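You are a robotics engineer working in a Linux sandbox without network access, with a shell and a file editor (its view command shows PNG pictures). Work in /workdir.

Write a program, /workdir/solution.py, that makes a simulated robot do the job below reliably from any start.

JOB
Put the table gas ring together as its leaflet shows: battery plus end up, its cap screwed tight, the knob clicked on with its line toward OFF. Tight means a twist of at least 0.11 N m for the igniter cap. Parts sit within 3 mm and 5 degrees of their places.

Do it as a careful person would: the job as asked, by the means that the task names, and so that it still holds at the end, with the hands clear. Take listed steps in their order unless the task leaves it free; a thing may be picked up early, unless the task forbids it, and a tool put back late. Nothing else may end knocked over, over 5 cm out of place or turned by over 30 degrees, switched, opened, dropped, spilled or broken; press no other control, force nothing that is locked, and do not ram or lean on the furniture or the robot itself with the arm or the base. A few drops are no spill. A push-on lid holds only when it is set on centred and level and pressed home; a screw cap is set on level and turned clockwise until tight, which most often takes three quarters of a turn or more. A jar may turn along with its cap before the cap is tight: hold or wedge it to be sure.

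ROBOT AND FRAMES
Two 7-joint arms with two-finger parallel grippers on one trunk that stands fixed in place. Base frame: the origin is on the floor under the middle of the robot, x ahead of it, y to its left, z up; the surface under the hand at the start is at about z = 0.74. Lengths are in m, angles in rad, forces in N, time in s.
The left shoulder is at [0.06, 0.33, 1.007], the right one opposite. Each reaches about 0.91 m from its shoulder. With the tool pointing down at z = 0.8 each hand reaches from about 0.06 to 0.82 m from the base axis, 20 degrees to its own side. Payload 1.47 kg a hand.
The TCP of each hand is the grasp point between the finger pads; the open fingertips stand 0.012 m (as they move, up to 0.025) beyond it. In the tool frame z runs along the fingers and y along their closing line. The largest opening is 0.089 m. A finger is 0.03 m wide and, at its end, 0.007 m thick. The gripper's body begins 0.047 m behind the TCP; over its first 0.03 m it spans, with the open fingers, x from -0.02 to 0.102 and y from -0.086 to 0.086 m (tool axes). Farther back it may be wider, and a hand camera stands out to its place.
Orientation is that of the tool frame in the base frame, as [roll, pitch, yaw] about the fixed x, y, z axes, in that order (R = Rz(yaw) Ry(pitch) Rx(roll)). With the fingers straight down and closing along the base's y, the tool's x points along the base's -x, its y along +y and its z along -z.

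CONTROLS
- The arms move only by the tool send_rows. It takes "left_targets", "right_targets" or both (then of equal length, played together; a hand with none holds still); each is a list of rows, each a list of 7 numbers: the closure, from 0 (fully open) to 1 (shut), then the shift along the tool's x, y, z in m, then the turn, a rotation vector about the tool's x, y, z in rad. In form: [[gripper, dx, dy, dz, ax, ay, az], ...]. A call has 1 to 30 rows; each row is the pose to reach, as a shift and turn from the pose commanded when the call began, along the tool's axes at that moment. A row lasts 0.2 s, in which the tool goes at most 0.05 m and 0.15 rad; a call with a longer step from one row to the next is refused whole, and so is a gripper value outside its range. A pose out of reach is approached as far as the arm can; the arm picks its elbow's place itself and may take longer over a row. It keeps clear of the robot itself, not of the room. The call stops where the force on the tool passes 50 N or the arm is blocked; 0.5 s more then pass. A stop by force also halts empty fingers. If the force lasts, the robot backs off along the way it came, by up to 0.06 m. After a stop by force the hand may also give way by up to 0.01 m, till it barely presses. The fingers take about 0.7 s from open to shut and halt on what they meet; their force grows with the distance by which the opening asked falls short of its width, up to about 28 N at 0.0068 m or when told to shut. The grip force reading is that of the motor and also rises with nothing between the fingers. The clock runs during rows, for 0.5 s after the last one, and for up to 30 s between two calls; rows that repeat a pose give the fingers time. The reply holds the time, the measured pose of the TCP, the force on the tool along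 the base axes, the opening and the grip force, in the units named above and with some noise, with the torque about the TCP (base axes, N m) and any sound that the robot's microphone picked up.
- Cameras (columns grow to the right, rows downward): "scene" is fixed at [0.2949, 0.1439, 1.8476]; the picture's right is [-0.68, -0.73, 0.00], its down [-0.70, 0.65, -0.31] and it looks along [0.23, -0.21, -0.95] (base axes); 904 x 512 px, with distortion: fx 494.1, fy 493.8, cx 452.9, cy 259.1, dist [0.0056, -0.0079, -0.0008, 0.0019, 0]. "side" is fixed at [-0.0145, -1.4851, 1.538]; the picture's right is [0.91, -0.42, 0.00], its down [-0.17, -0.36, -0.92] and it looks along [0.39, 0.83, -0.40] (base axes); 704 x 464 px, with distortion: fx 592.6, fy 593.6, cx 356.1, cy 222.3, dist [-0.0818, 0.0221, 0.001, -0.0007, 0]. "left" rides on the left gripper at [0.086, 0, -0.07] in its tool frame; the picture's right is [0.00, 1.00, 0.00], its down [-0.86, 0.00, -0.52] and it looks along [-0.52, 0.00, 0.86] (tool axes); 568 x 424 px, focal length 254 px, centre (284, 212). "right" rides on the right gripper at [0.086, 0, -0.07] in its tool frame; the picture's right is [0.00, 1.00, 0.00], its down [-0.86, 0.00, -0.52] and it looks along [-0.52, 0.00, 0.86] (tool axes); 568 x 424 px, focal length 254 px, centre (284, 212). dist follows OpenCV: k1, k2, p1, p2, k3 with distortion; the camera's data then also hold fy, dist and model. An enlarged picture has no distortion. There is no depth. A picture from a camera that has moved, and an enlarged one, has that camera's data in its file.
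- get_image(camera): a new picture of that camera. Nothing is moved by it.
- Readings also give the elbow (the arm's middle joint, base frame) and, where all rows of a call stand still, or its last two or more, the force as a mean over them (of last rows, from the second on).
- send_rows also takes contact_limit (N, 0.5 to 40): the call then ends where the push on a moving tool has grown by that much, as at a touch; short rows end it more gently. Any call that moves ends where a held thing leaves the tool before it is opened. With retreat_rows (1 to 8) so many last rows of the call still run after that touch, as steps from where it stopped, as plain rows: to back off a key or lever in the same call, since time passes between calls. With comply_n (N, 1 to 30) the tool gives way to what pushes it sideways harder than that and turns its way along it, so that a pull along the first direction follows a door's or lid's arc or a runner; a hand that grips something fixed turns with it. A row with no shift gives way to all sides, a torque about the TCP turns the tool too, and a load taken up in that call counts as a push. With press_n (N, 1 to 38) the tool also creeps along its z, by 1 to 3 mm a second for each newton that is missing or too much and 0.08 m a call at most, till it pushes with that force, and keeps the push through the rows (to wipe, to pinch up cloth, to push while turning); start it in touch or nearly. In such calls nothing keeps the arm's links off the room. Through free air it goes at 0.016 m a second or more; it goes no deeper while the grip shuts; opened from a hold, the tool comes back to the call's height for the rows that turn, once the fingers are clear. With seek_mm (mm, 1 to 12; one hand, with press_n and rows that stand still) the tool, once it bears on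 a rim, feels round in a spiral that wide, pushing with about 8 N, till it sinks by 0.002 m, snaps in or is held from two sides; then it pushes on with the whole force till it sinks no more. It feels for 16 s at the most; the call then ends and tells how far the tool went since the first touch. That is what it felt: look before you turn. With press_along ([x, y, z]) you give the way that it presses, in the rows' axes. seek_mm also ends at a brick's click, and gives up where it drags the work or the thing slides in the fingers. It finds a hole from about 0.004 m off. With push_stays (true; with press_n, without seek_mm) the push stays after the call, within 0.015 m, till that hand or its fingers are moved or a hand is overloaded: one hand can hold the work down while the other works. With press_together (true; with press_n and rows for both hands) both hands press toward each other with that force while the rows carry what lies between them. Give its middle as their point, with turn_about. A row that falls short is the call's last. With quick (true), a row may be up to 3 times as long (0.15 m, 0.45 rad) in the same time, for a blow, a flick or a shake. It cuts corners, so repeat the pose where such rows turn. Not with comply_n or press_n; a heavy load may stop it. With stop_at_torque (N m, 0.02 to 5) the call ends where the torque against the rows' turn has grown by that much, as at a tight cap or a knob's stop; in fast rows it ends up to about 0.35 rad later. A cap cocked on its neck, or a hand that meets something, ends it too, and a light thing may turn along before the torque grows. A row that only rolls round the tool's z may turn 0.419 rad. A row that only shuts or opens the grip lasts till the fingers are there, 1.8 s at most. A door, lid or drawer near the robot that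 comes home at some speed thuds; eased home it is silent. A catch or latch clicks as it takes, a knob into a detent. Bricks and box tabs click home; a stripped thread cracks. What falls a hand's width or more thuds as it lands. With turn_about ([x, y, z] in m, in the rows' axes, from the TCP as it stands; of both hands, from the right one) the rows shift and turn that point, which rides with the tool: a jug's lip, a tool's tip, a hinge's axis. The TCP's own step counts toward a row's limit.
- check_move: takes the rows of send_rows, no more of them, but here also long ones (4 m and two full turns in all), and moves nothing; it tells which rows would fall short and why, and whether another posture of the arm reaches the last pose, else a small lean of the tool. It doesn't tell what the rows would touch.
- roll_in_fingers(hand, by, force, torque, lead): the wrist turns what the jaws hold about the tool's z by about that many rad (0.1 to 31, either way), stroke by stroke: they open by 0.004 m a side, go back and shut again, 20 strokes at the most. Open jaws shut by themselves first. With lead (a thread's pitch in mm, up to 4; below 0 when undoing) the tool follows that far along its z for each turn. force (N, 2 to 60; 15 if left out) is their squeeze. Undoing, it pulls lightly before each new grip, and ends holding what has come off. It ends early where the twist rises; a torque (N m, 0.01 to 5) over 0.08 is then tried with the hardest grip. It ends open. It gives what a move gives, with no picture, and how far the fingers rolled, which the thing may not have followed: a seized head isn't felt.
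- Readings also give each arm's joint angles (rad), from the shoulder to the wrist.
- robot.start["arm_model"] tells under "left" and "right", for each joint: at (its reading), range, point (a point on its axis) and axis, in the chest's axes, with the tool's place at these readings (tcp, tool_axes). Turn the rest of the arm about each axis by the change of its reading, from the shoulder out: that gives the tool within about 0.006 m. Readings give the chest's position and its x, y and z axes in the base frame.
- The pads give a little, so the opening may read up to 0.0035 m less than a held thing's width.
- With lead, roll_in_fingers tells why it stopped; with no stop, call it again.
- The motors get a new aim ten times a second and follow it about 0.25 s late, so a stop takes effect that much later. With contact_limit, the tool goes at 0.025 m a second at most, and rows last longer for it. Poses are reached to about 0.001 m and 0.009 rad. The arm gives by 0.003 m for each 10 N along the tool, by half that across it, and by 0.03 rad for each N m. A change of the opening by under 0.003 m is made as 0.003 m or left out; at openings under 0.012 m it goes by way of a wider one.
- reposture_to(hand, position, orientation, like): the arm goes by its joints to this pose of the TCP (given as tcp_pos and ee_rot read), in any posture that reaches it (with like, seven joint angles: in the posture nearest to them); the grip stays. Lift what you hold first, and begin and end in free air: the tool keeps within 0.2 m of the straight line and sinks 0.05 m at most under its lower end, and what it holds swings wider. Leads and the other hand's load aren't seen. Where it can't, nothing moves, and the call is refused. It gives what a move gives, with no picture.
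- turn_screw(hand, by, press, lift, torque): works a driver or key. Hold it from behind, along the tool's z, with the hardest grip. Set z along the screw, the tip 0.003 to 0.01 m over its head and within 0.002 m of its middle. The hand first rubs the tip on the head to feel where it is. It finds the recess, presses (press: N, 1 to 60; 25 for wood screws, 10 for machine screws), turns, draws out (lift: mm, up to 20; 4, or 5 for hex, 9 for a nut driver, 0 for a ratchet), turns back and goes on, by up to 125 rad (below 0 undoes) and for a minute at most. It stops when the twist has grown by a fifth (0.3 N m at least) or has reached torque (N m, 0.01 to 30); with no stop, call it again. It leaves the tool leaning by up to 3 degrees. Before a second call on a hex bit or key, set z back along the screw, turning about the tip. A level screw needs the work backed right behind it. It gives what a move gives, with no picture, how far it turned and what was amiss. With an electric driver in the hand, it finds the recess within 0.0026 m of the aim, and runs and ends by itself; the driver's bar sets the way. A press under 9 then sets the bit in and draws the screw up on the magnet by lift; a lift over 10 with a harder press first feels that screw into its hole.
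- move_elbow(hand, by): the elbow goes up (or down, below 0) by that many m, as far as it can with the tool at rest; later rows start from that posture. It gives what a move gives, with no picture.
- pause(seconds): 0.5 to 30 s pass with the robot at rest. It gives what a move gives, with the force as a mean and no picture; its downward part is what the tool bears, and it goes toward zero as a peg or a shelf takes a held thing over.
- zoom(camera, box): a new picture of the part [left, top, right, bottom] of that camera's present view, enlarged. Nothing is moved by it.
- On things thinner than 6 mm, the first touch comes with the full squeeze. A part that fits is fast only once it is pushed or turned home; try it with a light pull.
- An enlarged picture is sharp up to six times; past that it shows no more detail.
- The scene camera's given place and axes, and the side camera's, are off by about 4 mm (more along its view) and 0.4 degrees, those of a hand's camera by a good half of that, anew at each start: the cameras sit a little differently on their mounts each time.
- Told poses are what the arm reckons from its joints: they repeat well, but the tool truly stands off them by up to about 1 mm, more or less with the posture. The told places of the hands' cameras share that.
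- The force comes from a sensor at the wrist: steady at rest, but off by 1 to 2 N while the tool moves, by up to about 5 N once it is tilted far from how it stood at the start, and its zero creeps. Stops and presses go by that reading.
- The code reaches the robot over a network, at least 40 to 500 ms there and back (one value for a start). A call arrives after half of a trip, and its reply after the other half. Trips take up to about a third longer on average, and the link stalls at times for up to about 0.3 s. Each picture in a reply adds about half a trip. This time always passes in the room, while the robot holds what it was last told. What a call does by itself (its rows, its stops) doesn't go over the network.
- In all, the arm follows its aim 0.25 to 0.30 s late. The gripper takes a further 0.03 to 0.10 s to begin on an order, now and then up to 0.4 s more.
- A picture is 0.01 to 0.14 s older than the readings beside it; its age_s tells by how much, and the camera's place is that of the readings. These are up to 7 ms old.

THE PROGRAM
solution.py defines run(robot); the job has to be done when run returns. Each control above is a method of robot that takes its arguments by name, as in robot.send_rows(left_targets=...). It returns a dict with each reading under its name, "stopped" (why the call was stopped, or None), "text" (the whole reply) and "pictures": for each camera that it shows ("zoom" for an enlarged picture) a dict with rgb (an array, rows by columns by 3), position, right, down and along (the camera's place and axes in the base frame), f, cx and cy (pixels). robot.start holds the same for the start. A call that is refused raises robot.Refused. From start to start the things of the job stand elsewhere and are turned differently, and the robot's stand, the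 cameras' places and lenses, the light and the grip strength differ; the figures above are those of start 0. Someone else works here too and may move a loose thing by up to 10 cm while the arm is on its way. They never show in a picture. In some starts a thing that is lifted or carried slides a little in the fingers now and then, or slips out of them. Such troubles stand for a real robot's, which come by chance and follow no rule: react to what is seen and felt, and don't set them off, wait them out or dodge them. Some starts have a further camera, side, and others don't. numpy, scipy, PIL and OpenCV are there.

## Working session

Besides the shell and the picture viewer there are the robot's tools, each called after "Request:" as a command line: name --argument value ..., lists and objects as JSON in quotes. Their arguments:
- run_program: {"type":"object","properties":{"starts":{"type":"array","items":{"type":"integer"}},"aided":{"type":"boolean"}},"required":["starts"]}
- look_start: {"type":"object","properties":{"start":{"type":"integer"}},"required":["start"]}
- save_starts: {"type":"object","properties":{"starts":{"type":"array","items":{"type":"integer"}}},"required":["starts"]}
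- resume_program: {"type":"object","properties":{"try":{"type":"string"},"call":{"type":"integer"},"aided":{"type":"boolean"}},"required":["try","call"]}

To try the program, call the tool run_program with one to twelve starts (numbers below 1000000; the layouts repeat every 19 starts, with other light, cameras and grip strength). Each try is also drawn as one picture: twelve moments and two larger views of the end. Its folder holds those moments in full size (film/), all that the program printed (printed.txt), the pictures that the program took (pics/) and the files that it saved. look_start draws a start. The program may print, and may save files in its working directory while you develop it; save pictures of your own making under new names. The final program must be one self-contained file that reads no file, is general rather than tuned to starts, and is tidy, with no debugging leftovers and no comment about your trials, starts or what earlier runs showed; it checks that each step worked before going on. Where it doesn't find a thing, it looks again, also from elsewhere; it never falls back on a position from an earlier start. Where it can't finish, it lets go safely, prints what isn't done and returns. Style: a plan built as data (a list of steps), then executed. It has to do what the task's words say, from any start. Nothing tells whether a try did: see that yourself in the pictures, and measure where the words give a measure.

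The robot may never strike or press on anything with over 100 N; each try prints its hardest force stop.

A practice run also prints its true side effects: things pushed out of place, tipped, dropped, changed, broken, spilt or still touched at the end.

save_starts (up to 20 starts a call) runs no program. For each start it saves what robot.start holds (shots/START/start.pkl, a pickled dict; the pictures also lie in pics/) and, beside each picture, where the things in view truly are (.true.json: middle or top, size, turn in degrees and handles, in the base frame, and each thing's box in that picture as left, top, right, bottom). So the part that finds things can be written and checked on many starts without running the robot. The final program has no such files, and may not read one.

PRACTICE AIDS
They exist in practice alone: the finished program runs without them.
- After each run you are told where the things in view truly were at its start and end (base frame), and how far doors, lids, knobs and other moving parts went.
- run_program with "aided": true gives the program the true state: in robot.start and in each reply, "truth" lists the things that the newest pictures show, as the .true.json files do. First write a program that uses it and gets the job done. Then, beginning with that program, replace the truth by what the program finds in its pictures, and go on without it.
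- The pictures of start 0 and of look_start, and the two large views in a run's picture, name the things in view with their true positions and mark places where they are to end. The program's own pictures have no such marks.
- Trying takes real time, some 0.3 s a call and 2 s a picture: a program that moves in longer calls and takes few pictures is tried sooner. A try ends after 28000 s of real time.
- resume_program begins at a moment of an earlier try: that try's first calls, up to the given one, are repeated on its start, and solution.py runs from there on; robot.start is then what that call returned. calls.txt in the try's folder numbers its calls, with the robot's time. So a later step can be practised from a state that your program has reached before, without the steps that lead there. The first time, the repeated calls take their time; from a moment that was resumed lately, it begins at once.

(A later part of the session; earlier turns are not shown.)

```bash
cd /workdir && cat dev/60_handle.py
```

```text
# ---------------------------------------------------------------- taking parts up and setting them down

TOUCH = 5.0  # N
# How far a held part may sit from where it was last seen: as it was gripped, and after it has slid.
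AS_GRIPPED = np.array([0.6 * MM, 0.4 * MM, 0.6 * MM, 0.008, 0.01, 0.006])
SLID = np.array([5 * MM, 0.5 * MM, 7 * MM, 0.02, 0.15, 0.015])


def surroundings(thing, margin):
    """Points that frame the thing with a margin."""
    return np.vstack([carry(thing.at, thing.shape.points), thing.middle + np.vstack([np.eye(3), -np.eye(3)]) * margin])


class Handler(Chooser):
    """Takes parts up and sets them down, looking before each move and checking after it."""

    def __init__(self, robot):
        super().__init__(robot)
        self.worker = None  # the hand that last went for a part

    def reach_for(self, hand, part, grip, take):
        """Brings the open fingers down round the part, aiming by a picture from above it."""
        self.park(self.partner(hand))
        self.worker = hand
        self.go(hand, shifted(take.tool, UP * take.rise), take.joints)
        hand.open_to(grip.width + APPROACH)
        part.at = take.tool @ inverse(grip.tool)
        self.bench.review(hand.look(), part)
        tool = part.at @ grip.tool
        hand.glide(shifted(tool, UP * take.rise))
        if hand.glide(tool, contact_limit=TOUCH) and hand.aim[2, 3] > tool[2, 3] + 1.5 * MM:
            raise Trouble(f"the fingers met something on their way to the {part.name}")

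    def shut_on(self, hand, part, grip):
        hand.open_to(0)
        if not max(grip.width - 5 * MM, 0.5 * MM) < hand.gap < grip.width + 3 * MM:
            raise Trouble(f"the fingers missed the {part.name}")

    def pick(self, hand, part, grip, take):
        """Grips the part and draws it up, along its own axis if it stands in something."""
        self.reach_for(hand, part, grip, take)
        self.shut_on(hand, part, grip)
        self.bench.loose.remove(part)
        hand.held, hand.held_gap = part.moved(inverse(hand.aim) @ part.at), hand.gap
        axis = part.at[:3, 2] if part.at[2, 2] > 0.99 else UP
        if hand.glide(shifted(hand.aim, axis * 0.025), pace=0.008) or hand.rise(take.rise - 0.025):
            raise Trouble(f"the {part.name} is caught")

    def access_with_load(self, hand, goal):
        return self.access(hand, goal.poses @ inverse(hand.held.at), hand.held_gap + RELEASE, goal.entry + 0.035,
                           self.bench.relief(), 0.15, 1.25)

    def bring(self, hand, goal):
        """Carries the held part to above its goal; tells the pose that it is to have there."""
        over = self.access_with_load(hand, goal)
        if over.cost == np.inf:
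            raise Trouble(f"the {hand.held.name} can't be set down as it is held")
        self.go(hand, shifted(over.tool, UP * over.rise), over.joints)
        return over.tool @ hand.held.at

    def post_watcher(self, hand, target):
        """Has the other hand look at the seat from the side."""
        point = target[:3, 3] + UP * (KINDS[hand.held.name].entry + 8) * MM
        own_sight = unit(point - carry(hand.aim, CAMERA[:3, 3]))

        def dislike(rays):
            if hand.held.name == "pot support":
                return 6 * (1 - abs(rays @ target[:3, 1]))
            return 2 * abs(rays @ own_sight) + 1.5 * ramp(abs(rays @ hand.aim[:3, 1]), 0.35, 0.8) - 2 * rays[:, 2]

        watcher = self.partner(hand)
        if self.turn_camera(watcher, point, (0.28, 0.35, 0.44), dislike):
            watcher.post = "watch"

    def observe(self, hand, part):
        """Pictures of the part by the hand and by its watcher, each placed by the gas ring in it."""
        views, watcher = [hand.look(surroundings(part, 0.1))], self.partner(hand)
        if not self.bench.register(views[0], [part]):
            raise Trouble("the gas ring is not where it was")
        if watcher.post == "watch":
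            view = watcher.look(surroundings(part.moved(shifted(part.at, -0.02 * UP)), 0.09))
            if self.bench.register(view, [part, hand.gripper]):
                views.append(view)
        return views

    def measure_held(self, hand, target):
        """Measures how the part sits between the fingers; tells where its seat is as the arm reckons."""
        views = self.observe(hand, hand.load)
        tool = views[0].tool
        found = near_or_far(hand.held.moved(tool @ hand.held.at), views, self.bench.things + [hand.gripper], AS_GRIPPED, SLID, tool)
        if found.score < 0.6 * GOOD:
            raise Trouble(f"the {hand.held.name} sits askew in the fingers")
        hand.held = found.thing.moved(inverse(tool) @ found.thing.at)
        return pose(carry(hand.measured() @ inverse(tool), target[:3, 3]), target[:3, :3])

    def line_up(self, hand, target, height):
        """Steers the held part to this height over its seat; tells where that is as the arm reckons."""
        for _ in range(4):
            seat = self.measure_held(hand, target)
            wanted = shifted(seat, UP * height)
            if np.linalg.norm(twist_between(hand.aim @ hand.held.at, wanted) * (1, 1, 0.5, 0.05, 0.05, 0.05)) < 1.5 * MM:
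                break
            if hand.glide(wanted @ inverse(hand.held.at), pace=0.008, contact_limit=TOUCH):
                raise Trouble(f"the {hand.held.name} met something over its seat")
        return seat

    def lower(self, hand, target, force=TOUCH):
        """Lets the held part down until it bears on something; tells how far it still is above the target."""
        hand.glide(shifted(target, UP * -force * 0.5 * MM) @ inverse(hand.held.at), pace=0.003, contact_limit=force)
        return hand.load.at[2, 3] - target[2, 3]

    def feel_in(self, hand):
        """Searches for the opening by touch, and pushes the part in."""
        hand.glide(hand.aim, rest=2, press_n=8, seek_mm=3, press_along=(-hand.aim[2, :3]).tolist())
        hand.aim = hand.measured()

    def set_in(self, hand, goal):
        """Puts the held part into its seat, without letting go; tells its pose there."""
        target = self.bring(hand, goal)
        self.post_watcher(hand, target)
        entered = max(2.5 * MM, goal.entry - 6 * MM)
        for attempt in range(4):
            seat = self.line_up(hand, target, goal.entry + 6 * MM)
            lacking = self.lower(hand, seat)
            if lacking > entered and attempt % 2:
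                self.feel_in(hand)
            elif 3 * MM < lacking < entered:
                self.lower(hand, seat, 12)
            seat = self.measure_held(hand, target)
            off = hand.load.at[:3, 3] - seat[:3, 3]
            if np.hypot(*off[:2]) < 2.8 * MM and off[2] < entered:
                return target
            hand.rise(goal.entry + 10 * MM - off[2], pace=0.005)
        raise Trouble(f"the {hand.held.name} doesn't go into its seat")

    def open_and_rise(self, hand):
        hand.open_to(hand.gap + RELEASE)
        hand.rise(0.05, pace=0.01)

    def let_go(self, hand, at):
        """Leaves the held part, which is then taken to lie loose at this pose."""
        part, hand.held = hand.held.moved(at), None
        self.bench.loose.append(part)
        self.open_and_rise(hand)
        return part

    def set_down(self, hand, goal):
        target = self.bring(hand, goal)
        self.lower(hand, target)
        self.let_go(hand, target)

    def confirm(self, hand, part):
        """Checks in pictures that a part lies at the pose that it is taken to have; tells where it lies."""
        bench = self.bench
        group = bench.loose if part in bench.loose else bench.fitted
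        group.remove(part)
        views = self.observe(hand, part)
        spread = FREELY * (1, 1, 1, 1, 1, not KINDS[part.name].round)
        found = near_or_far(part, views, bench.things + [hand.gripper], spread / 4, spread)
        if found.score < 0.75 * GOOD or not lies_at(found.thing, part.at):
            bench.loose.append(found.thing)
            raise Trouble(f"the {part.name} doesn't lie as it should")
        bench.fitted.append(found.thing)

    def put_aside(self, hand):
        """Sets the held part down on a bare place, on one of the sides that it can lie on, or else the way up that it is."""
        kind, relief = KINDS[hand.held.name], self.bench.relief()
        spots = self.free_spots(kind.shape.radius + 0.015, relief, 3) or self.free_spots(0, relief, 1)
        for up in kind.ups + [hand.load.at[2, :3]]:
            poses = [at for rest in rests_of(kind.shape, [up], [1 if kind.round and abs(up[2]) == 1 else 12]) for spot in spots
                     for at in variants(kind, shifted(rest, spot))]
            goal = Goal(np.array(poses), 0.015, False, False)
            if self.access_with_load(hand, goal).cost < np.inf:
                return self.set_down(hand, goal)
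        raise Trouble(f"there is no place for the {hand.held.name}")

    def take_hold(self, name):
        """Brings a hand's open fingers straight down round a part that is in its seat; tells the hand, part and grip."""
        kind, part = KINDS[name], next(thing for thing in self.bench.fitted if thing.name == name)
        part.at = self.bench.stove.at @ kind.seats[0]
        relief = self.bench.relief(part)
        options = [(self.access(hand, variants(kind, part.at) @ grip.tool, grip.width + APPROACH, 0.05, relief, 0.1), hand, grip)
                   for grip in grips(kind, [UP], True) if grip.tool[2, 2] < -0.999 for hand in self.hands]
        take, hand, grip = min(options, key=lambda option: option[0].cost + option[2].cost + 0.5 * (option[1] is not self.worker))
        if take.cost == np.inf:
            raise Trouble(f"no hand gets at the {name}")
        self.reach_for(hand, part, grip, take)
        return hand, part, grip
```

```bash
cd /workdir && cat dev/70_plan.py dev/16_kinds.py
```

```text
# ---------------------------------------------------------------- the steps of the job

TIGHT = 0.18  # N m
THREAD_PITCH, THREAD_DEPTH = 1.6, 3.3 * MM  # mm a turn, and in all
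LEAST_TURN = 4.5  # rad; a cap that sticks sooner is cocked


class Fitter(Handler):
    """Carries out the steps of the plan."""

    def __init__(self, robot):
        super().__init__(robot)
        self.turned, self.fast = 0.0, set()

    def fit(self, name):
        """Takes a part to its seat, setting it down on the way if it has to be gripped anew."""
        for _ in range(4):
            _, hand, part, grip, take, goal = self.choose(name)
            self.pick(hand, part, grip, take)
            if not goal.seated:
                self.set_down(hand, goal)
                continue
            part = self.let_go(hand, self.set_in(hand, goal))
            if goal.final:
                self.fast.discard(name)
                return self.confirm(hand, part)
        raise Trouble(f"no grip on the {name} will do")

    def screw_tight(self, name):
        """Turns the cap clockwise until the twist is there; one that sticks too soon is turned back first."""
        hand, part, _ = self.take_hold(name)
        for _ in range(3):
            stopped = hand.roll(16, TIGHT, THREAD_PITCH)
            self.turned += abs(hand.readings["fingers rolled"])
            if stopped and "torque asked for" in stopped:
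                if self.turned > LEAST_TURN:
                    self.fast.add(name)
                    break
                hand.roll(-self.turned - 1.5, 2 * TIGHT, -THREAD_PITCH)
                self.turned = 0.0
            elif stopped:
                break
        self.open_and_rise(hand)
        if name not in self.fast:
            raise Trouble(f"the {name} doesn't get tight")

    def click_on(self, name):
        """Presses the knob home, harder each time till it snaps; failing that, a light pull has to show it fast."""
        hand, part, grip = self.take_hold(name)
        self.shut_on(hand, part, grip)
        for force in (20, 30, 40):
            hand.glide(shifted(hand.aim, -0.04 * UP), pace=0.002, contact_limit=force)
            if "snap" in hand.readings["text"]:
                self.fast.add(name)
                break
        else:
            height = hand.measured()[2, 3]
            hand.rise(6 * MM, pace=0.0005, contact_limit=3)
            if hand.measured()[2, 3] < height + 2.5 * MM:
                self.fast.add(name)
        self.open_and_rise(hand)
        if name not in self.fast:
            raise Trouble(f"the {name} doesn't click on")

    def inspect(self, name):
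        """Looks at the gas ring from all sides for parts that have been pushed out of their seats."""
        bench = self.bench
        views = [view for view in self.look_round(bench.stove.middle + 0.05 * UP, 0.14) if bench.register(view)]
        for part in list(bench.fitted):
            if part.name in ("crown", "pot support"):
                found = near_or_far(part, views, bench.others(part), FREELY / 4, FREELY)
                if found.seen > 40 and (found.score < 0.5 * GOOD or not lies_at(found.thing, part.at)):
                    bench.fitted.remove(part)
                    bench.loose.append(found.thing)
                    raise Trouble(f"the {part.name} has left its seat")
        self.fast.add(name)

    def is_done(self, step):
        if step.action is Fitter.fit:
            return sum(part.name == step.part for part in self.bench.fitted) >= step.count
        return step.part in self.fast

    def withdraw(self):
        """Gets the working hand empty and up; tells the place that it was over."""
        hand = self.worker
        if hand is None or hand.post:
            return None
        if hand.held:
            try:
                hand.rise(0.04, pace=0.008, contact_limit=2 * TOUCH)
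                self.park(self.partner(hand))
                self.put_aside(hand)
            except Trouble as trouble:
                print(f"setting a part aside: {trouble}")
        if hand.held:
            hand.glide(shifted(hand.aim, (TABLE_Z - hand.aim[2, 3]) * UP), pace=0.005, contact_limit=TOUCH)
            self.let_go(hand, hand.load.at)
        elif hand.aim[2, 3] < TABLE_Z + 0.2:
            self.open_and_rise(hand)
        self.worker = None
        return hand.aim[:3, 3]

    def clear_off(self):
        for hand in sorted(self.hands, key=lambda hand: hand.post is None):
            self.park(hand)


Step = namedtuple("Step", "action part count words")
PLAN = [
    Step(Fitter.fit, "drip pan", 1, "lay the drip pan round the jet"),
    Step(Fitter.fit, "burner body", 1, "set the burner body on the jet"),
    Step(Fitter.fit, "flame ring", 1, "set the flame ring on the burner body"),
    Step(Fitter.fit, "black cap", 1, "set the black cap on the flame ring"),
    Step(Fitter.fit, "crown", 1, "set the crown in the black cap"),
    Step(Fitter.fit, "wind shield", 1, "stand the wind shield in the drip pan"),
    *[Step(Fitter.fit, "pot support", count, f"stand pot support {count} in a socket, arm inward") for count in (1, 2, 3, 4)],
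    Step(Fitter.fit, "battery", 1, "put the battery in, plus end up"),
    Step(Fitter.fit, "igniter cap", 1, "set the igniter cap on"),
    Step(Fitter.screw_tight, "igniter cap", 1, "screw the igniter cap tight"),
    Step(Fitter.fit, "knob", 1, "set the knob on its shaft, line toward OFF"),
    Step(Fitter.click_on, "knob", 1, "click the knob on"),
    Step(Fitter.inspect, "gas ring", 1, "look the gas ring over"),
]
TRIES_PER_STEP = 5


def execute(fitter, plan):
    """Works through the plan; after any trouble it empties the hands, looks at everything anew and goes on from there."""
    troubles, step, spot = dict.fromkeys(plan, 0), None, None
    while max(troubles.values()) < TRIES_PER_STEP:
        try:
            place = fitter.withdraw()
            spot = spot if place is None else place
            fallen = step.part if step and step.action is Fitter.fit and spot is not None else None
            fitter.survey(sum(troubles.values()), fallen, spot)
            for step in plan:
                if not fitter.is_done(step):
                    step.action(fitter, step.part)
            return
        except Trouble as trouble:
            troubles[step or plan[0]] += 1
            print(f"{(step or plan[0]).words}: {trouble}")


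def run(robot):
    try:
        fitter = Fitter(robot)
    except Trouble as trouble:
        print(f"not done: anything, as {trouble}")
        return
    execute(fitter, PLAN)
    for finish in (fitter.withdraw, fitter.clear_off):
        try:
            finish()
        except Trouble as trouble:
            print(f"clearing off: {trouble}")
    undone = [step.words for step in PLAN if not fitter.is_done(step)]
    print("not done: " + "; ".join(undone) if undone else "the gas ring is put together")

# A pinch: the plane midway between the pads (its y is their closing line), the points in it that they should cover,
# the width between them, and the height on the part below which they may not reach when it is in its seat.
Pinch = namedtuple("Pinch", "frame points width floor cost")
# A kind of part: `entry` is how far above its seat it first meets it, `ups` are the sides on which it can lie.
Kind = namedtuple("Kind", "shape round seats entry pinches ups")


def pinch(width, xs, zs, floor, frame=np.eye(4), cost=0.0):
    points = [(x, z) for x in np.linspace(*xs, 5) for z in np.linspace(*zs, 7)]
    return Pinch(frame, np.unique(points, axis=0) * MM, width * MM, floor * MM, cost)


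def seat(height, at=(0, 0)):
    return [pose(np.r_[at, height] * MM)]


QUARTER = pose(axes=turn(UP * np.pi / 2))
PAN_WALL = pose((0, 75.4 * MM, 0), turn(X_AXIS * np.radians(-10.3)))
KINDS = {
    "drip pan": Kind(PAN, True, seat(55.4), 4, [pinch(4, (0, 0), (4, 16), 4.8, PAN_WALL)], [UP, -UP]),
    "burner body": Kind(BODY, True, seat(60.5), 17, [pinch(58, (0, 0), (20, 29.5), 8)], [UP, -UP, unit([19.6, 0, 8.1])]),
    "flame ring": Kind(FLAME_RING, True, seat(90.4), 7, [pinch(58, (0, 0), (1, 14.5), 2)], [UP, X_AXIS]),
    "black cap": Kind(BURNER_CAP, True, seat(99.5), 6, [pinch(57, (0, 0), (6, 13.5), 7.6)], [UP, -UP]),
    "crown": Kind(CROWN, True, seat(104.5), 10, [pinch(26.8, (0, 0), (10.5, 19), 11.7)], [UP, -UP, unit([9.1, 0, 5.5])]),
    "wind shield": Kind(SHIELD, True, seat(58.4), 5, [pinch(4, (0, 0), (25, 39), 10, pose((0, 56 * MM, 0)))], [UP, X_AXIS]),
    "pot support": Kind(SUPPORT, False, SOCKETS, 18,
                        [pinch(8, (-24, 0), (65, 78), 25), pinch(66.8, (-3, 3), (69, 75), 40, shifted(QUARTER, -26.4 * MM * X_AXIS), 2)],
                        [unit([71.5, 0, 53.8]), Y_AXIS, -Y_AXIS]),
    "battery": Kind(BATTERY, True, seat(55.8, TUBE_AT), 33, [pinch(14.2, (0, 0), (37, 48), 35)], [UP, -UP, X_AXIS]),
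    "igniter cap": Kind(IGNITER_CAP, True, seat(78, TUBE_AT), 10, [pinch(30.4, (0, 0), (16, 33), 2)], [X_AXIS, UP, -UP]),
    "knob": Kind(KNOB, False, seat(59, SHAFT_AT), 10,
                 [pinch(12, (-10, 10), (18, 26), 16.5), pinch(37.6, (0, 0), (2, 12), 2, QUARTER, 1.5)], [UP, X_AXIS, -X_AXIS, unit([0, 1, 0.9]), unit([0, -1, 0.9]), -UP]),
}
```

```bash
cd /workdir && cat dev/40_bench.py dev/20_see.py
```

```text
# ---------------------------------------------------------------- what is on the table

GOOD = 0.33  # the least share of a thing's edges that the pictures have to show
FREELY = np.array([3 * MM, 3 * MM, 3 * MM, 0.06, 0.06, 0.06])
IN_SLOT = pose(axes=turn(-0.045 * Y_AXIS))  # a pot support leans toward its arm


def half_turned(thing):
    """The thing turned end for end about the vertical."""
    about = pose(thing.middle)
    return thing.moved(about @ SPINS[12] @ inverse(about) @ thing.at)


def is_spinless(thing):
    """Whether the thing looks the same however it is turned about the vertical."""
    return thing.name in KINDS and KINDS[thing.name].round and abs(thing.at[2, 2]) > 0.995


def overlap(a, b):
    """Whether two things stand in one another's place."""
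    points, others = (carry(thing.at, skin(thing.shape, 4 * MM)) for thing in (a, b))
    return np.mean(cKDTree(others).query(points, distance_upper_bound=4 * MM)[0] < 1) > 0.15


def lies_at(part, at):
    """Whether the part has this pose, as nearly as a seat holds it."""
    angle = np.linalg.norm(twist_between(part.at, at)[3:])
    if KINDS[part.name].round:
        angle = np.arccos(np.clip(part.at[:3, 2] @ at[:3, 2], -1, 1))
    return np.linalg.norm(part.at[:3, 3] - at[:3, 3]) < 2.8 * MM and angle < 0.08


def near_or_far(thing, views, others, near, far, frame=None):
    """The match close to where the thing is expected, unless one farther off is clearly better."""
    close, wide = (match(thing, views, others, spread, frame) for spread in (near, far))
    if wide.score < 1.15 * close.score + 0.02:
        return close
    return match(wide.thing, views, others, far / 3, frame)


class Bench:
    """The gas ring, the parts that are in it, the loose things round it and the room that they leave."""

    def __init__(self, views):
        self.front, self.back, self.wall = Survey(views, [], Grid(6 * MM)).table_edges()
        self.stove, self.loose, self.fitted = None, [], []
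        self.find_stove(views)
        self.map_clutter(views)

    @property
    def things(self):
        return [self.stove] + self.fitted + self.loose

    def others(self, thing):
        return [other for other in self.things if other is not thing]

    def relief(self, without=None, plus=()):
        return Relief(self.clutter, self.others(without) + list(plus), (self.front, self.back, self.wall))

    def on_top(self, grid, margin):
        return ((grid.x > self.front + margin) & (grid.x < self.back - margin))[:, None] & (grid.y < self.wall - margin)

    def free_seats(self, name):
        return [at for at in (self.stove.at @ seat for seat in KINDS[name].seats)
                if not any(part.name == name and np.linalg.norm(part.at[:3, 3] - at[:3, 3]) < 0.02 for part in self.fitted)]

    def missing(self):
        """The names of the parts that are neither in their seats nor known to lie about."""
        return [name for name in KINDS
                for _ in range(len(self.free_seats(name)) - sum(thing.name == name for thing in self.loose))]

    def best(self, guesses, views, spread):
        """The guesses, each laid onto the pictures of the hands' cameras, best first; those far from the work count less."""
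        close, found = [view for view in views if view.mount is not None], []
        for guess in guesses:
            if guess.shape is STOVE:
                found.append(match(guess, close, [], spread))
            else:
                thing, score, seen = match(guess, close, self.things, spread)
                found.append(Match(thing, score * (1 - 0.4 * ramp(np.linalg.norm(thing.middle - self.stove.middle), 0.55, 0.75)), seen))
        return sorted(found, key=lambda entry: -entry.score)

    def find_stove(self, views):
        survey = Survey(views, [], Grid(6 * MM))
        guesses = [Thing(STOVE, at, "gas ring") for at in
                   survey.candidates(STOVE, rests_of(STOVE, [UP], [48]), 4, self.on_top(survey.grid, 0.05))]
        guesses += [half_turned(guess) for guess in guesses] + [self.stove] * bool(self.stove)
        found = self.best(guesses, views, on_table(6 * MM, 0.06))
        if not found or found[0].score < GOOD:
            raise Trouble("the gas ring is not in sight")
        self.move_stove(self.best([found[0].thing], views, on_table(2 * MM, 0.01))[0].thing.at)

    def move_stove(self, at):
        """Sets the gas ring, with all that is in it, level on the table under this pose of it."""
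        top = carry(at, (0, 0, PLATE_Z * MM))
        at = pose((*top[:2], TABLE_Z), turn(UP * heading(at[:3, 0])))
        self.fitted = [part.moved(at @ inverse(self.stove.at) @ part.at) for part in self.fitted]
        self.stove = Thing(STOVE, at, "gas ring")

    def register(self, view, in_front=()):
        """Corrects the camera's place by the gas ring in its picture; tells whether that shows."""
        spread = [2 * MM] * 3 + [0.004] * 3 if view.mount is not None else [6 * MM] * 3 + [0.007] * 3
        found = match(self.stove, [view], self.loose + list(in_front), spread, view.eye, self.fitted)
        if found.score < 0.75 * GOOD or found.seen < 25:
            return False
        view.eye = self.stove.at @ inverse(found.thing.at) @ view.eye
        return True

    def review(self, view, part):
        """Sets the part to where this picture shows it, and checks that the things round it are still there."""
        found = match(part, [view], self.others(part), on_table(4 * MM, 0 if is_spinless(part) else 0.08))
        if found.score < 0.8 * GOOD:
            raise Trouble(f"the {part.name} is not where it was")
        part.at = found.thing.at
        for other in self.loose:
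            if other.name in KINDS and other is not part and np.linalg.norm(other.middle - part.middle) < 0.2:
                _, score, seen = match(other, [view], self.others(other), on_table(3 * MM, 0.05))
                if seen > 40 and score < 0.4 * GOOD:
                    raise Trouble(f"the {other.name} is not where it was")

    def map_clutter(self, views):
        for view in views:
            if view.mount is None:
                self.register(view)
        survey = Survey(views, self.things, Grid(4 * MM))
        known = cv2.dilate(survey.grid.heights(self.things), np.ones((9, 9), np.uint8)) > 0
        heights = survey.clutter(self.on_top(survey.grid, 0.015) & ~known)
        self.clutter = cv2.resize(heights, Relief.GRID.shape[::-1], interpolation=cv2.INTER_NEAREST)
        self.clutter[np.ix_(Relief.GRID.x < 0.15, abs(Relief.GRID.y) < 0.42)] = 0.28  # the robot's own trunk

    def search(self, survey, name, shape, rests, count):
        """Places on the table where the pictures show this shape in one of these rests, best first."""
        guesses = [Thing(shape, at, name) for at in survey.candidates(shape, rests, count, self.on_top(survey.grid, 0))]
        guesses += [half_turned(guess) for guess in guesses if not is_spinless(guess)]
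        return self.best(guesses, survey.views, on_table(3 * MM, 0.15))

    def search_sides(self, survey, name, ups):
        """Places where the pictures show this part lying on the table with one of these sides up."""
        kind, found = KINDS[name], []
        for up in ups:
            yaws = 1 if kind.round and abs(up[2]) == 1 else 12 if kind.shape.radius < 0.04 else 36
            found += self.search(survey, name, kind.shape, rests_of(kind.shape, [up], [yaws]), 4 if yaws == 1 else 12)
        return found

    def search_fallen(self, views, name, spot):
        """Poses near the spot in which the pictures show this part lying on anything, in any way."""
        kind = KINDS[name]
        half = 0.17 + kind.shape.radius
        survey = Survey(views, self.things, Grid(4 * MM, spot[:2] - half, spot[:2] + half), see_over=True)
        guesses = [Thing(kind.shape, at, name) for at in survey.landings(kind.shape, attitudes_of(kind), 8)]
        guesses += [Thing(kind.shape, at, name) for at in self.free_seats(name) if np.linalg.norm(at[:2, 3] - spot[:2]) < half]
        found = self.best(guesses, views, FREELY * (1, 1, 1, 2, 2, 2))
        return self.best([entry.thing for entry in found[:4]], views, FREELY / 2)

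    def admit(self, found, least=GOOD):
        """Takes the best of these matches for the missing parts, as far as they don't stand in each other's place."""
        for thing, score, _ in sorted(found, key=lambda entry: -entry.score):
            parts = [other for other in self.loose if other.name in KINDS]
            if thing.name in self.missing() and score > least and not any(overlap(thing, other) for other in parts):
                seated = any(lies_at(thing, at) for at in self.free_seats(thing.name))
                (self.fitted if seated else self.loose).append(thing)

    def find_block(self, survey, earlier):
        """Finds the drying block, by the pot supports in it or where it was; gives matches for supports in its slots."""
        rests = [pose(axes=turn(UP * yaw)) @ pose(SLOTS[0][2, 3] * UP) @ IN_SLOT for yaw in np.radians(np.arange(0, 360, 10))]
        standing = self.search(survey, "pot support", SUPPORT, rests, 12) if "pot support" in self.missing() else []
        standing = [entry for entry in standing if entry.score > 0.7 * GOOD]

        def tenants(block):
            return [next((entry for entry in standing if np.linalg.norm(twist_between(entry.thing.at, at) * (1, 1, 1, 0, 0, 0.05)) < 0.015),
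                         None) for at in block.at @ SLOTS]

        def votes(block):
            return sum(entry.score for entry in tenants(block) if entry)

        def centred(block):
            pairs = [(entry.thing.at, slot) for entry, slot in zip(tenants(block), SLOTS) if entry]
            axes = turn(UP * heading(sum(at[:3, 0] for at, _ in pairs)))
            return block.moved(pose(np.mean([at[:3, 3] - axes @ slot[:3, 3] for at, slot in pairs], axis=0), axes))

        guesses = [Thing(BLOCK, entry.thing.at @ inverse(slot @ IN_SLOT), "block") for entry in standing for slot in SLOTS]
        guesses = earlier + [centred(block) for block in sorted(guesses, key=votes)[-12:]]
        found = max(self.best(guesses, survey.views, on_table(MM, 0.02)), key=lambda entry: 1.5 * entry.score + votes(entry.thing), default=None)
        if found is None or found.score + votes(found.thing) < 0.3 * GOOD:
            return []
        self.loose.append(found.thing)
        slots = [Thing(SUPPORT, at @ IN_SLOT, "pot support") for at in found.thing.at @ SLOTS]
        return self.best(slots, survey.views, on_table(2 * MM, 0.03))

    def take_stock(self, views, fallen=None, spot=None):
        """Finds the gas ring, the holders and the parts anew; the part named may have fallen near the spot."""
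        close, earlier, self.loose = [view for view in views if view.mount is not None], self.loose, []
        self.find_stove(views)
        survey = Survey(close, self.things, Grid(3 * MM))
        found = self.best([thing for thing in earlier if thing.name in KINDS], close, on_table(2 * MM, 0.03))
        for name in set(self.missing()) - {"pot support"}:
            found += self.search_sides(survey, name, KINDS[name].ups[:1])
        self.admit([entry for entry in found if entry.thing.name not in (fallen, "pot support")])
        slots = self.find_block(survey, [thing for thing in earlier if thing.name == "block"])
        self.admit(slots[:self.missing().count("pot support") - (fallen == "pot support")], 0.8 * GOOD)
        for name in sorted(set(self.missing()), key=lambda name: (name != fallen, name)):
            guesses = [entry for entry in found + slots if entry.thing.name == name]
            guesses += self.search_sides(Survey(close, self.things, Grid(3 * MM)), name, KINDS[name].ups)
            for place in [spot] * (name == fallen) + [thing.middle for thing in earlier if thing.name == name][:1] + [self.stove.middle]:
                if name in self.missing():
                    self.admit(guesses + self.search_fallen(close, name, place))
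        stands = self.search(Survey(close, self.things, Grid(3 * MM)), "cell stand", CELL_STAND, rests_of(CELL_STAND, [UP], [12]), 12)
        self.loose += [stand.thing for stand in stands[:1] if stand.score > 0.8 * GOOD]
        self.map_clutter(views)


# ---------------------------------------------------------------- seeing

TABLE_Z, SEARCH = 0.74, 12
Trace = namedtuple("Trace", "points push swell places strength weight")
Match = namedtuple("Match", "thing score seen")
SCATTER = np.random.default_rng(0).normal(size=(1500, 6))
SWELL = 0.2 * MM  # by so much a thing's outline may seem to stand off all round


class Thing:
    """A shape at a place."""

    def __init__(self, shape, at, name=None):
        self.shape, self.at, self.name = shape, at, name

    def moved(self, at):
        return Thing(self.shape, at, self.name)

    @property
    def middle(self):
        return carry(self.at, self.shape.middle)


def ramp(value, low, high):
    return np.clip((value - low) / (high - low), 0, 1)


def hues(light):
    """Warmth, greenness and brightness of logarithmic colours."""
    red, green, blue = np.moveaxis(light, -1, 0)
    return red - blue, green - (red + blue) / 2, green


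def sample(image, pixels):
    pixels = pixels.astype(np.float32)
    return cv2.remap(image, pixels[..., 0], pixels[..., 1], cv2.INTER_LINEAR, borderMode=cv2.BORDER_REPLICATE)


class View:
    """A picture, the place it was taken from, and how much each pixel looks like each paint."""

    def __init__(self, picture, tone=None, mount=None, gap=None):
        rgb, self.f = picture["rgb"], picture["f"]
        self.centre = np.array([picture["cx"], picture["cy"]]) - 0.5
        self.size = np.array(rgb.shape[1::-1])
        if picture.get("dist") is not None:
            lens = np.array([[self.f, 0, self.centre[0]], [0, picture["fy"], self.centre[1]], [0, 0, 1]])
            rgb = cv2.undistort(rgb, lens, np.array(picture["dist"]))
        axes = np.transpose([picture["right"], picture["down"], picture["along"]])
        self.eye = pose(picture["position"], Rotation.from_matrix(axes).as_matrix())
        self.mount, self.gap = mount, gap
        if mount is not None:
            self.eye = self.eye @ inverse(CAMERA) @ mount
        self.light = np.log(cv2.GaussianBlur(rgb.astype(np.float32), (0, 0), 0.7) + 10)
        self.tone = self.table_tone() if tone is None else tone
        self.paints = self.classify()

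    @property
    def tool(self):
        return self.eye @ inverse(self.mount)

    def own_gripper(self):
        return [] if self.mount is None else [Thing(gripper(round(self.gap, 3)), self.tool)]

    def project(self, points):
        """The pixels and depths of points in the base frame."""
        local = carry(inverse(self.eye), points)
        return self.f * local[..., :2] / np.maximum(local[..., 2:], 1e-3) + self.centre, local[..., 2]

    def shows(self, pixels, border=2):
        return ((pixels > border) & (pixels < self.size - 1 - border)).all(axis=-1)

    def table_tone(self):
        """The colour of the bare table in this camera: the commonest warm one in front of the robot."""
        x, y = np.meshgrid(np.arange(0.38, 0.8, 0.01), np.arange(-0.8, 0.42, 0.01))
        pixels = self.project(np.c_[x.ravel(), y.ravel(), np.full(x.size, TABLE_Z)])[0]
        light = sample(self.light, pixels[None, self.shows(pixels)])[0]
        warm = hues(light)[0]
        return np.median(light[warm > np.percentile(warm, 8) + 0.25], axis=0)

    def classify(self):
        warm, green, bright = hues(self.light - self.tone)
        wooden = (ramp(warm, -0.2, -0.1) * ramp(warm, 0.32, 0.22)
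                  * ramp(green - 0.1 * warm, -0.032, -0.018) * ramp(green, 0.075, 0.05))
        lit = cv2.resize(np.dstack([wooden * bright, wooden]) * (bright > -0.9)[..., None], None, fx=0.125, fy=0.125,
                         interpolation=cv2.INTER_AREA)
        lit = cv2.GaussianBlur(lit, (0, 0), 4)
        bright = bright - cv2.resize(lit[..., 0] / (lit[..., 1] + 0.03), tuple(self.size))
        table = wooden * ramp(bright, -0.6, -0.35)
        neutral = ramp(warm, -0.14, -0.26) * ramp(green, -0.13, -0.09)
        contrast = np.linalg.norm(cv2.morphologyEx(self.light, cv2.MORPH_GRADIENT, np.ones((4, 4), np.uint8)), axis=2)
        looks = {ANY: np.ones_like(warm), TABLE: table, SHINY: 1 - table, EDGE: ramp(contrast, 0.1, 0.35),
                 BLACK: ramp(bright, -0.35, -0.65) * ramp(abs(green + 0.02), 0.12, 0.08),
                 STEEL: neutral * ramp(bright, -0.85, -0.55), WHITE: neutral * ramp(bright, -0.6, -0.2),
                 BRASS: ramp(green, 0.04, 0.08), BLUE: ramp(green, -0.06, -0.11) * ramp(warm, -0.1, -0.35),
                 RED: ramp(green, -0.05, -0.1) * ramp(warm, 0.1, 0.25),
                 WOOD: ramp(warm, 0.03, 0.12) * ramp(bright, -0.05, -0.25) * ramp(abs(green), 0.08, 0.05)}
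        return np.stack([looks[paint] for paint in sorted(looks)]).astype(np.float32)

    def cast(self, pixels, things):
        """For the ray through each pixel: the depth and paint of what it meets first, and which thing that is."""
        rays = np.c_[(pixels - self.centre) / self.f, np.ones(len(pixels))].astype(np.float32)
        nearness, paint, owner = np.full(len(rays), 1e-6), np.full(len(rays), ANY), np.full(len(rays), -1)
        for index, thing in enumerate(things):
            shape, local = thing.shape, inverse(self.eye) @ thing.at
            near = np.flatnonzero(np.linalg.norm(np.cross(unit(rays), carry(local, shape.middle)), axis=1) < shape.radius)
            if len(near) == 0:
                continue
            corners = carry(local, shape.corners)
            spans = np.cross(corners[:, [1, 2, 0]], corners[:, [2, 0, 1]])
            volume = np.sum(spans[:, 0] * corners[:, 0], axis=1)
            front = np.flatnonzero(volume < -1e-13)
            a, b, c = rays[near] @ (spans[front] / volume[front, None, None]).transpose(1, 2, 0).astype(np.float32)
            met = (a + b + c) * (np.minimum(np.minimum(a, b), c) >= 0)
            nearer = met.max(axis=1) > nearness[near]
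            hit, face = near[nearer], met[nearer].argmax(axis=1)
            nearness[hit], paint[hit], owner[hit] = met[nearer].max(axis=1), shape.paint[front[face]], index
        return 1 / nearness, paint, owner

    def cover(self, things, see_over):
        """For each pixel: up to what height these things and the camera's own gripper hide what it might show."""
        heights, things = np.full(self.size[::-1], -1, np.float32), things + self.own_gripper()
        if things:
            faces = np.vstack([carry(thing.at, thing.shape.corners) for thing in things])
            low = np.concatenate([[see_over and thing.name is not None] * len(thing.shape.faces) for thing in things])
            tops = np.where(low, faces[..., 2].max(axis=1) - TABLE_Z, 1)
            pixels, depth = self.project(faces)
            for face in np.argsort(tops):
                if depth[face].min() > 0.02:
                    cv2.fillConvexPoly(heights, pixels[face].round().astype(np.int32), tops[face])
        return cv2.dilate(heights, np.ones((5, 5), np.uint8))

    def outline(self, thing):
        """Evenly spaced points on the thing's creases and contours, and their directions, in the base frame."""
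        shape = thing.shape
        eye = carry(inverse(thing.at), self.eye[:3, 3])
        facing = (np.sum(shape.normal * (eye - shape.corners[:, 0]), axis=1) > 0)[shape.sides].sum(axis=1)
        ends = carry(thing.at, shape.points)[shape.edges[(facing == 1) | ((facing == 2) & shape.crease)]]
        pixels, depth = self.project(ends)
        pixels = np.clip(pixels, 0, self.size)
        length = np.linalg.norm(pixels[:, 1] - pixels[:, 0], axis=1) * (depth > 0.02).all(axis=1)
        total = np.cumsum(length)
        along = np.arange(1, total[-1], max(2.5, total[-1] / 500))
        edge = np.searchsorted(total, along)
        span = ends[edge, 0] - ends[edge, 1]
        return ends[edge, 1] + span * ((total[edge] - along) / length[edge])[:, None], unit(span)

    def trace(self, thing, others, reach):
        """Searches across the thing's expected edges for real ones, up to about `reach` to either side."""
        points, tangents = self.outline(thing)
        pixels, depth = self.project(points)
        across = unit(self.project(points + tangents * 1e-4)[0] - pixels) @ [[0, 1], [-1, 0]]
        step = max(1.0, reach * self.f / max(self.project(thing.middle)[1], 0.05) / SEARCH)
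        things = [thing] + others + self.own_gripper()
        met, paint, owner = (found.reshape(3, -1) for found in self.cast(
            np.vstack([pixels + across * step * side for side in (0, -2, 2)]), things))
        crowded = np.isin(owner[1:], [i for i, other in enumerate(things) if i and other.name is None]).any(axis=0)
        outward = (owner[1] == 0).astype(int) - (owner[2] == 0)
        blends = (outward != 0) & (paint[1] == BLACK) & (paint[2] == BLACK)
        keep = self.shows(pixels) & (met[0] > depth - 0.6 * MM) & ~crowded & ~blends & (owner[1:] == 0).any(axis=0)
        if not keep.any():
            return None
        points, pixels, depth, across, paint = points[keep], pixels[keep], depth[keep], across[keep], paint[1:, keep]

        line = pixels[:, None] + across[:, None] * step * np.arange(-SEARCH - 2, SEARCH + 3)[:, None]
        beside = (across @ [[0, -1.5], [1.5, 0]])[:, None]
        light = sum(sample(self.light, line + beside * side) for side in (-1, 0, 1)) / 3
        slope = np.linalg.norm(light[:, 2:] - light[:, :-2], axis=2)
        before, here, after = slope[:, :-2], slope[:, 1:-1], slope[:, 2:]
        places = np.arange(-SEARCH, SEARCH + 1) + np.clip((before - after) / (2 * (before - 2 * here + after) - 1e-9), -0.5, 0.5)
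        column, row = np.clip(line.round().astype(int), 0, self.size - 1).transpose(2, 0, 1)
        strength = ((here >= before) & (here >= after)) * here ** 2 / (here ** 2 + 0.01)
        for own, other, side in ((*paint[..., None], np.s_[:, :-4]), (*paint[::-1, :, None], np.s_[:, 4:])):
            unlike_other = 1 - 0.8 * (other != ANY) * self.paints[other, row[side], column[side]]
            strength *= 0.2 + 0.8 * np.where(own == ANY, unlike_other, self.paints[own, row[side], column[side]])

        slant = np.sum(across * (pixels - self.centre), axis=1) / self.f
        scale = self.f / depth / step
        push = np.c_[across, -slant] @ self.eye[:3, :3].T * scale[:, None]
        weight = np.where(paint[0] == paint[1], 0.3, 1.0)
        rarity = 1 / ((across @ across.T) ** 8 @ weight)  # the few edges that run another way tell the most
        weight *= np.minimum(rarity * weight.sum() / (rarity @ weight), 4)
        return Trace(points, push, outward[keep] * scale, places, strength, weight)


def likeliest_twist(trace, slopes, start, spread):
    """Tries twists all over the given spread, in ever smaller clouds round the best."""
    best, rows = np.zeros(6), np.arange(len(slopes))
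    for width, blur in ((1, 2.0), (0.4, 1.2), (0.15, 0.8)):
        strength = cv2.GaussianBlur(trace.strength, (11, 1), blur) * blur * 2.5
        strength = np.pad(np.minimum(strength, 1), ((0, 0), (1, 1))) * trace.weight[:, None]
        tries = np.vstack([best, best + SCATTER * spread * width])
        columns = np.clip(tries @ slopes.T + SEARCH + 1.5, 0, 2 * SEARCH + 2).astype(int)
        merit = strength[rows, columns].sum(axis=1) / trace.weight.sum()
        best = tries[np.argmax(merit - 0.004 * np.sum(((start + tries) / spread) ** 2, axis=1))]
    return best


def settled_twist(trace, slopes, start, spread, twist):
    """Draws the outline onto the nearest strong edges by weighted least squares; also tells how well it lies."""
    rows, slopes = np.arange(len(slopes)), np.c_[slopes, trace.swell]
    start, spread, twist = np.r_[start, 0], np.r_[spread, SWELL], np.r_[twist, 0]
    for width in (2.5, 2.0, 1.5, 1.2, 1.2):
        fit = trace.strength * np.exp(-0.5 * ((trace.places - (slopes @ twist)[:, None]) / width) ** 2)
        best = fit.argmax(axis=1)
        weighted = slopes * (0.5 * trace.weight * fit[rows, best])[:, None]
        twist = np.linalg.solve(weighted.T @ slopes + np.diag(spread ** -2.0),
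                                weighted.T @ trace.places[rows, best] - start / spread ** 2)
    return twist[:6], float(trace.weight @ fit[rows, best] / trace.weight.sum())


def match(thing, views, others, spread, frame=None, riders=()):
    """Lays the edges of the thing and its riders onto the pictures; `spread` is how far it may shift and turn."""
    spread = np.maximum(spread, 1e-6)
    frame = pose(thing.middle) if frame is None else frame
    group, twist = [thing, *riders], np.zeros(6)
    places = [inverse(frame) @ member.at for member in group]
    widest = 2.2 * max(spread[:3].max(), spread[3:].max() * thing.shape.radius)
    for reach in (max(widest, 3 * MM), max(widest / 3, 2.5 * MM), 2 * MM):
        traces = [view.trace(member, others + [other for other in group if other is not member], reach)
                  for view in views for member in group]
        if not any(traces):
            return Match(thing, 0.0, 0.0)
        trace = Trace(*map(np.concatenate, zip(*filter(None, traces))))
        push = trace.push @ frame[:3, :3]
        slopes = np.c_[push, np.cross(carry(inverse(frame), trace.points), push)]
        guess = likeliest_twist(trace, slopes, twist, spread) if reach >= widest else np.zeros(6)
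        change, score = settled_twist(trace, slopes, twist, spread, guess)
        twist = twist + change
        group = [member.moved(frame @ pose(twist[:3], turn(twist[3:])) @ at) for member, at in zip(group, places)]
    return Match(group[0], score, float(trace.weight.sum()))


def mount_of(view):
    """Where a hand's camera truly sits on its gripper, as told by its own finger pads."""
    tool, view.mount = view.tool, None
    fingers = Thing(Shape(*pads(view.gap)), tool)
    found = match(fingers, [view], [Thing(Shape(*linkage(view.gap)), tool)], [2 * MM] * 3 + [0.002] * 3, view.eye)
    view.mount = shifted(inverse(found.thing.at) @ view.eye, PAD_ROUNDING)
    view.eye = tool @ view.mount
    return view.mount
```

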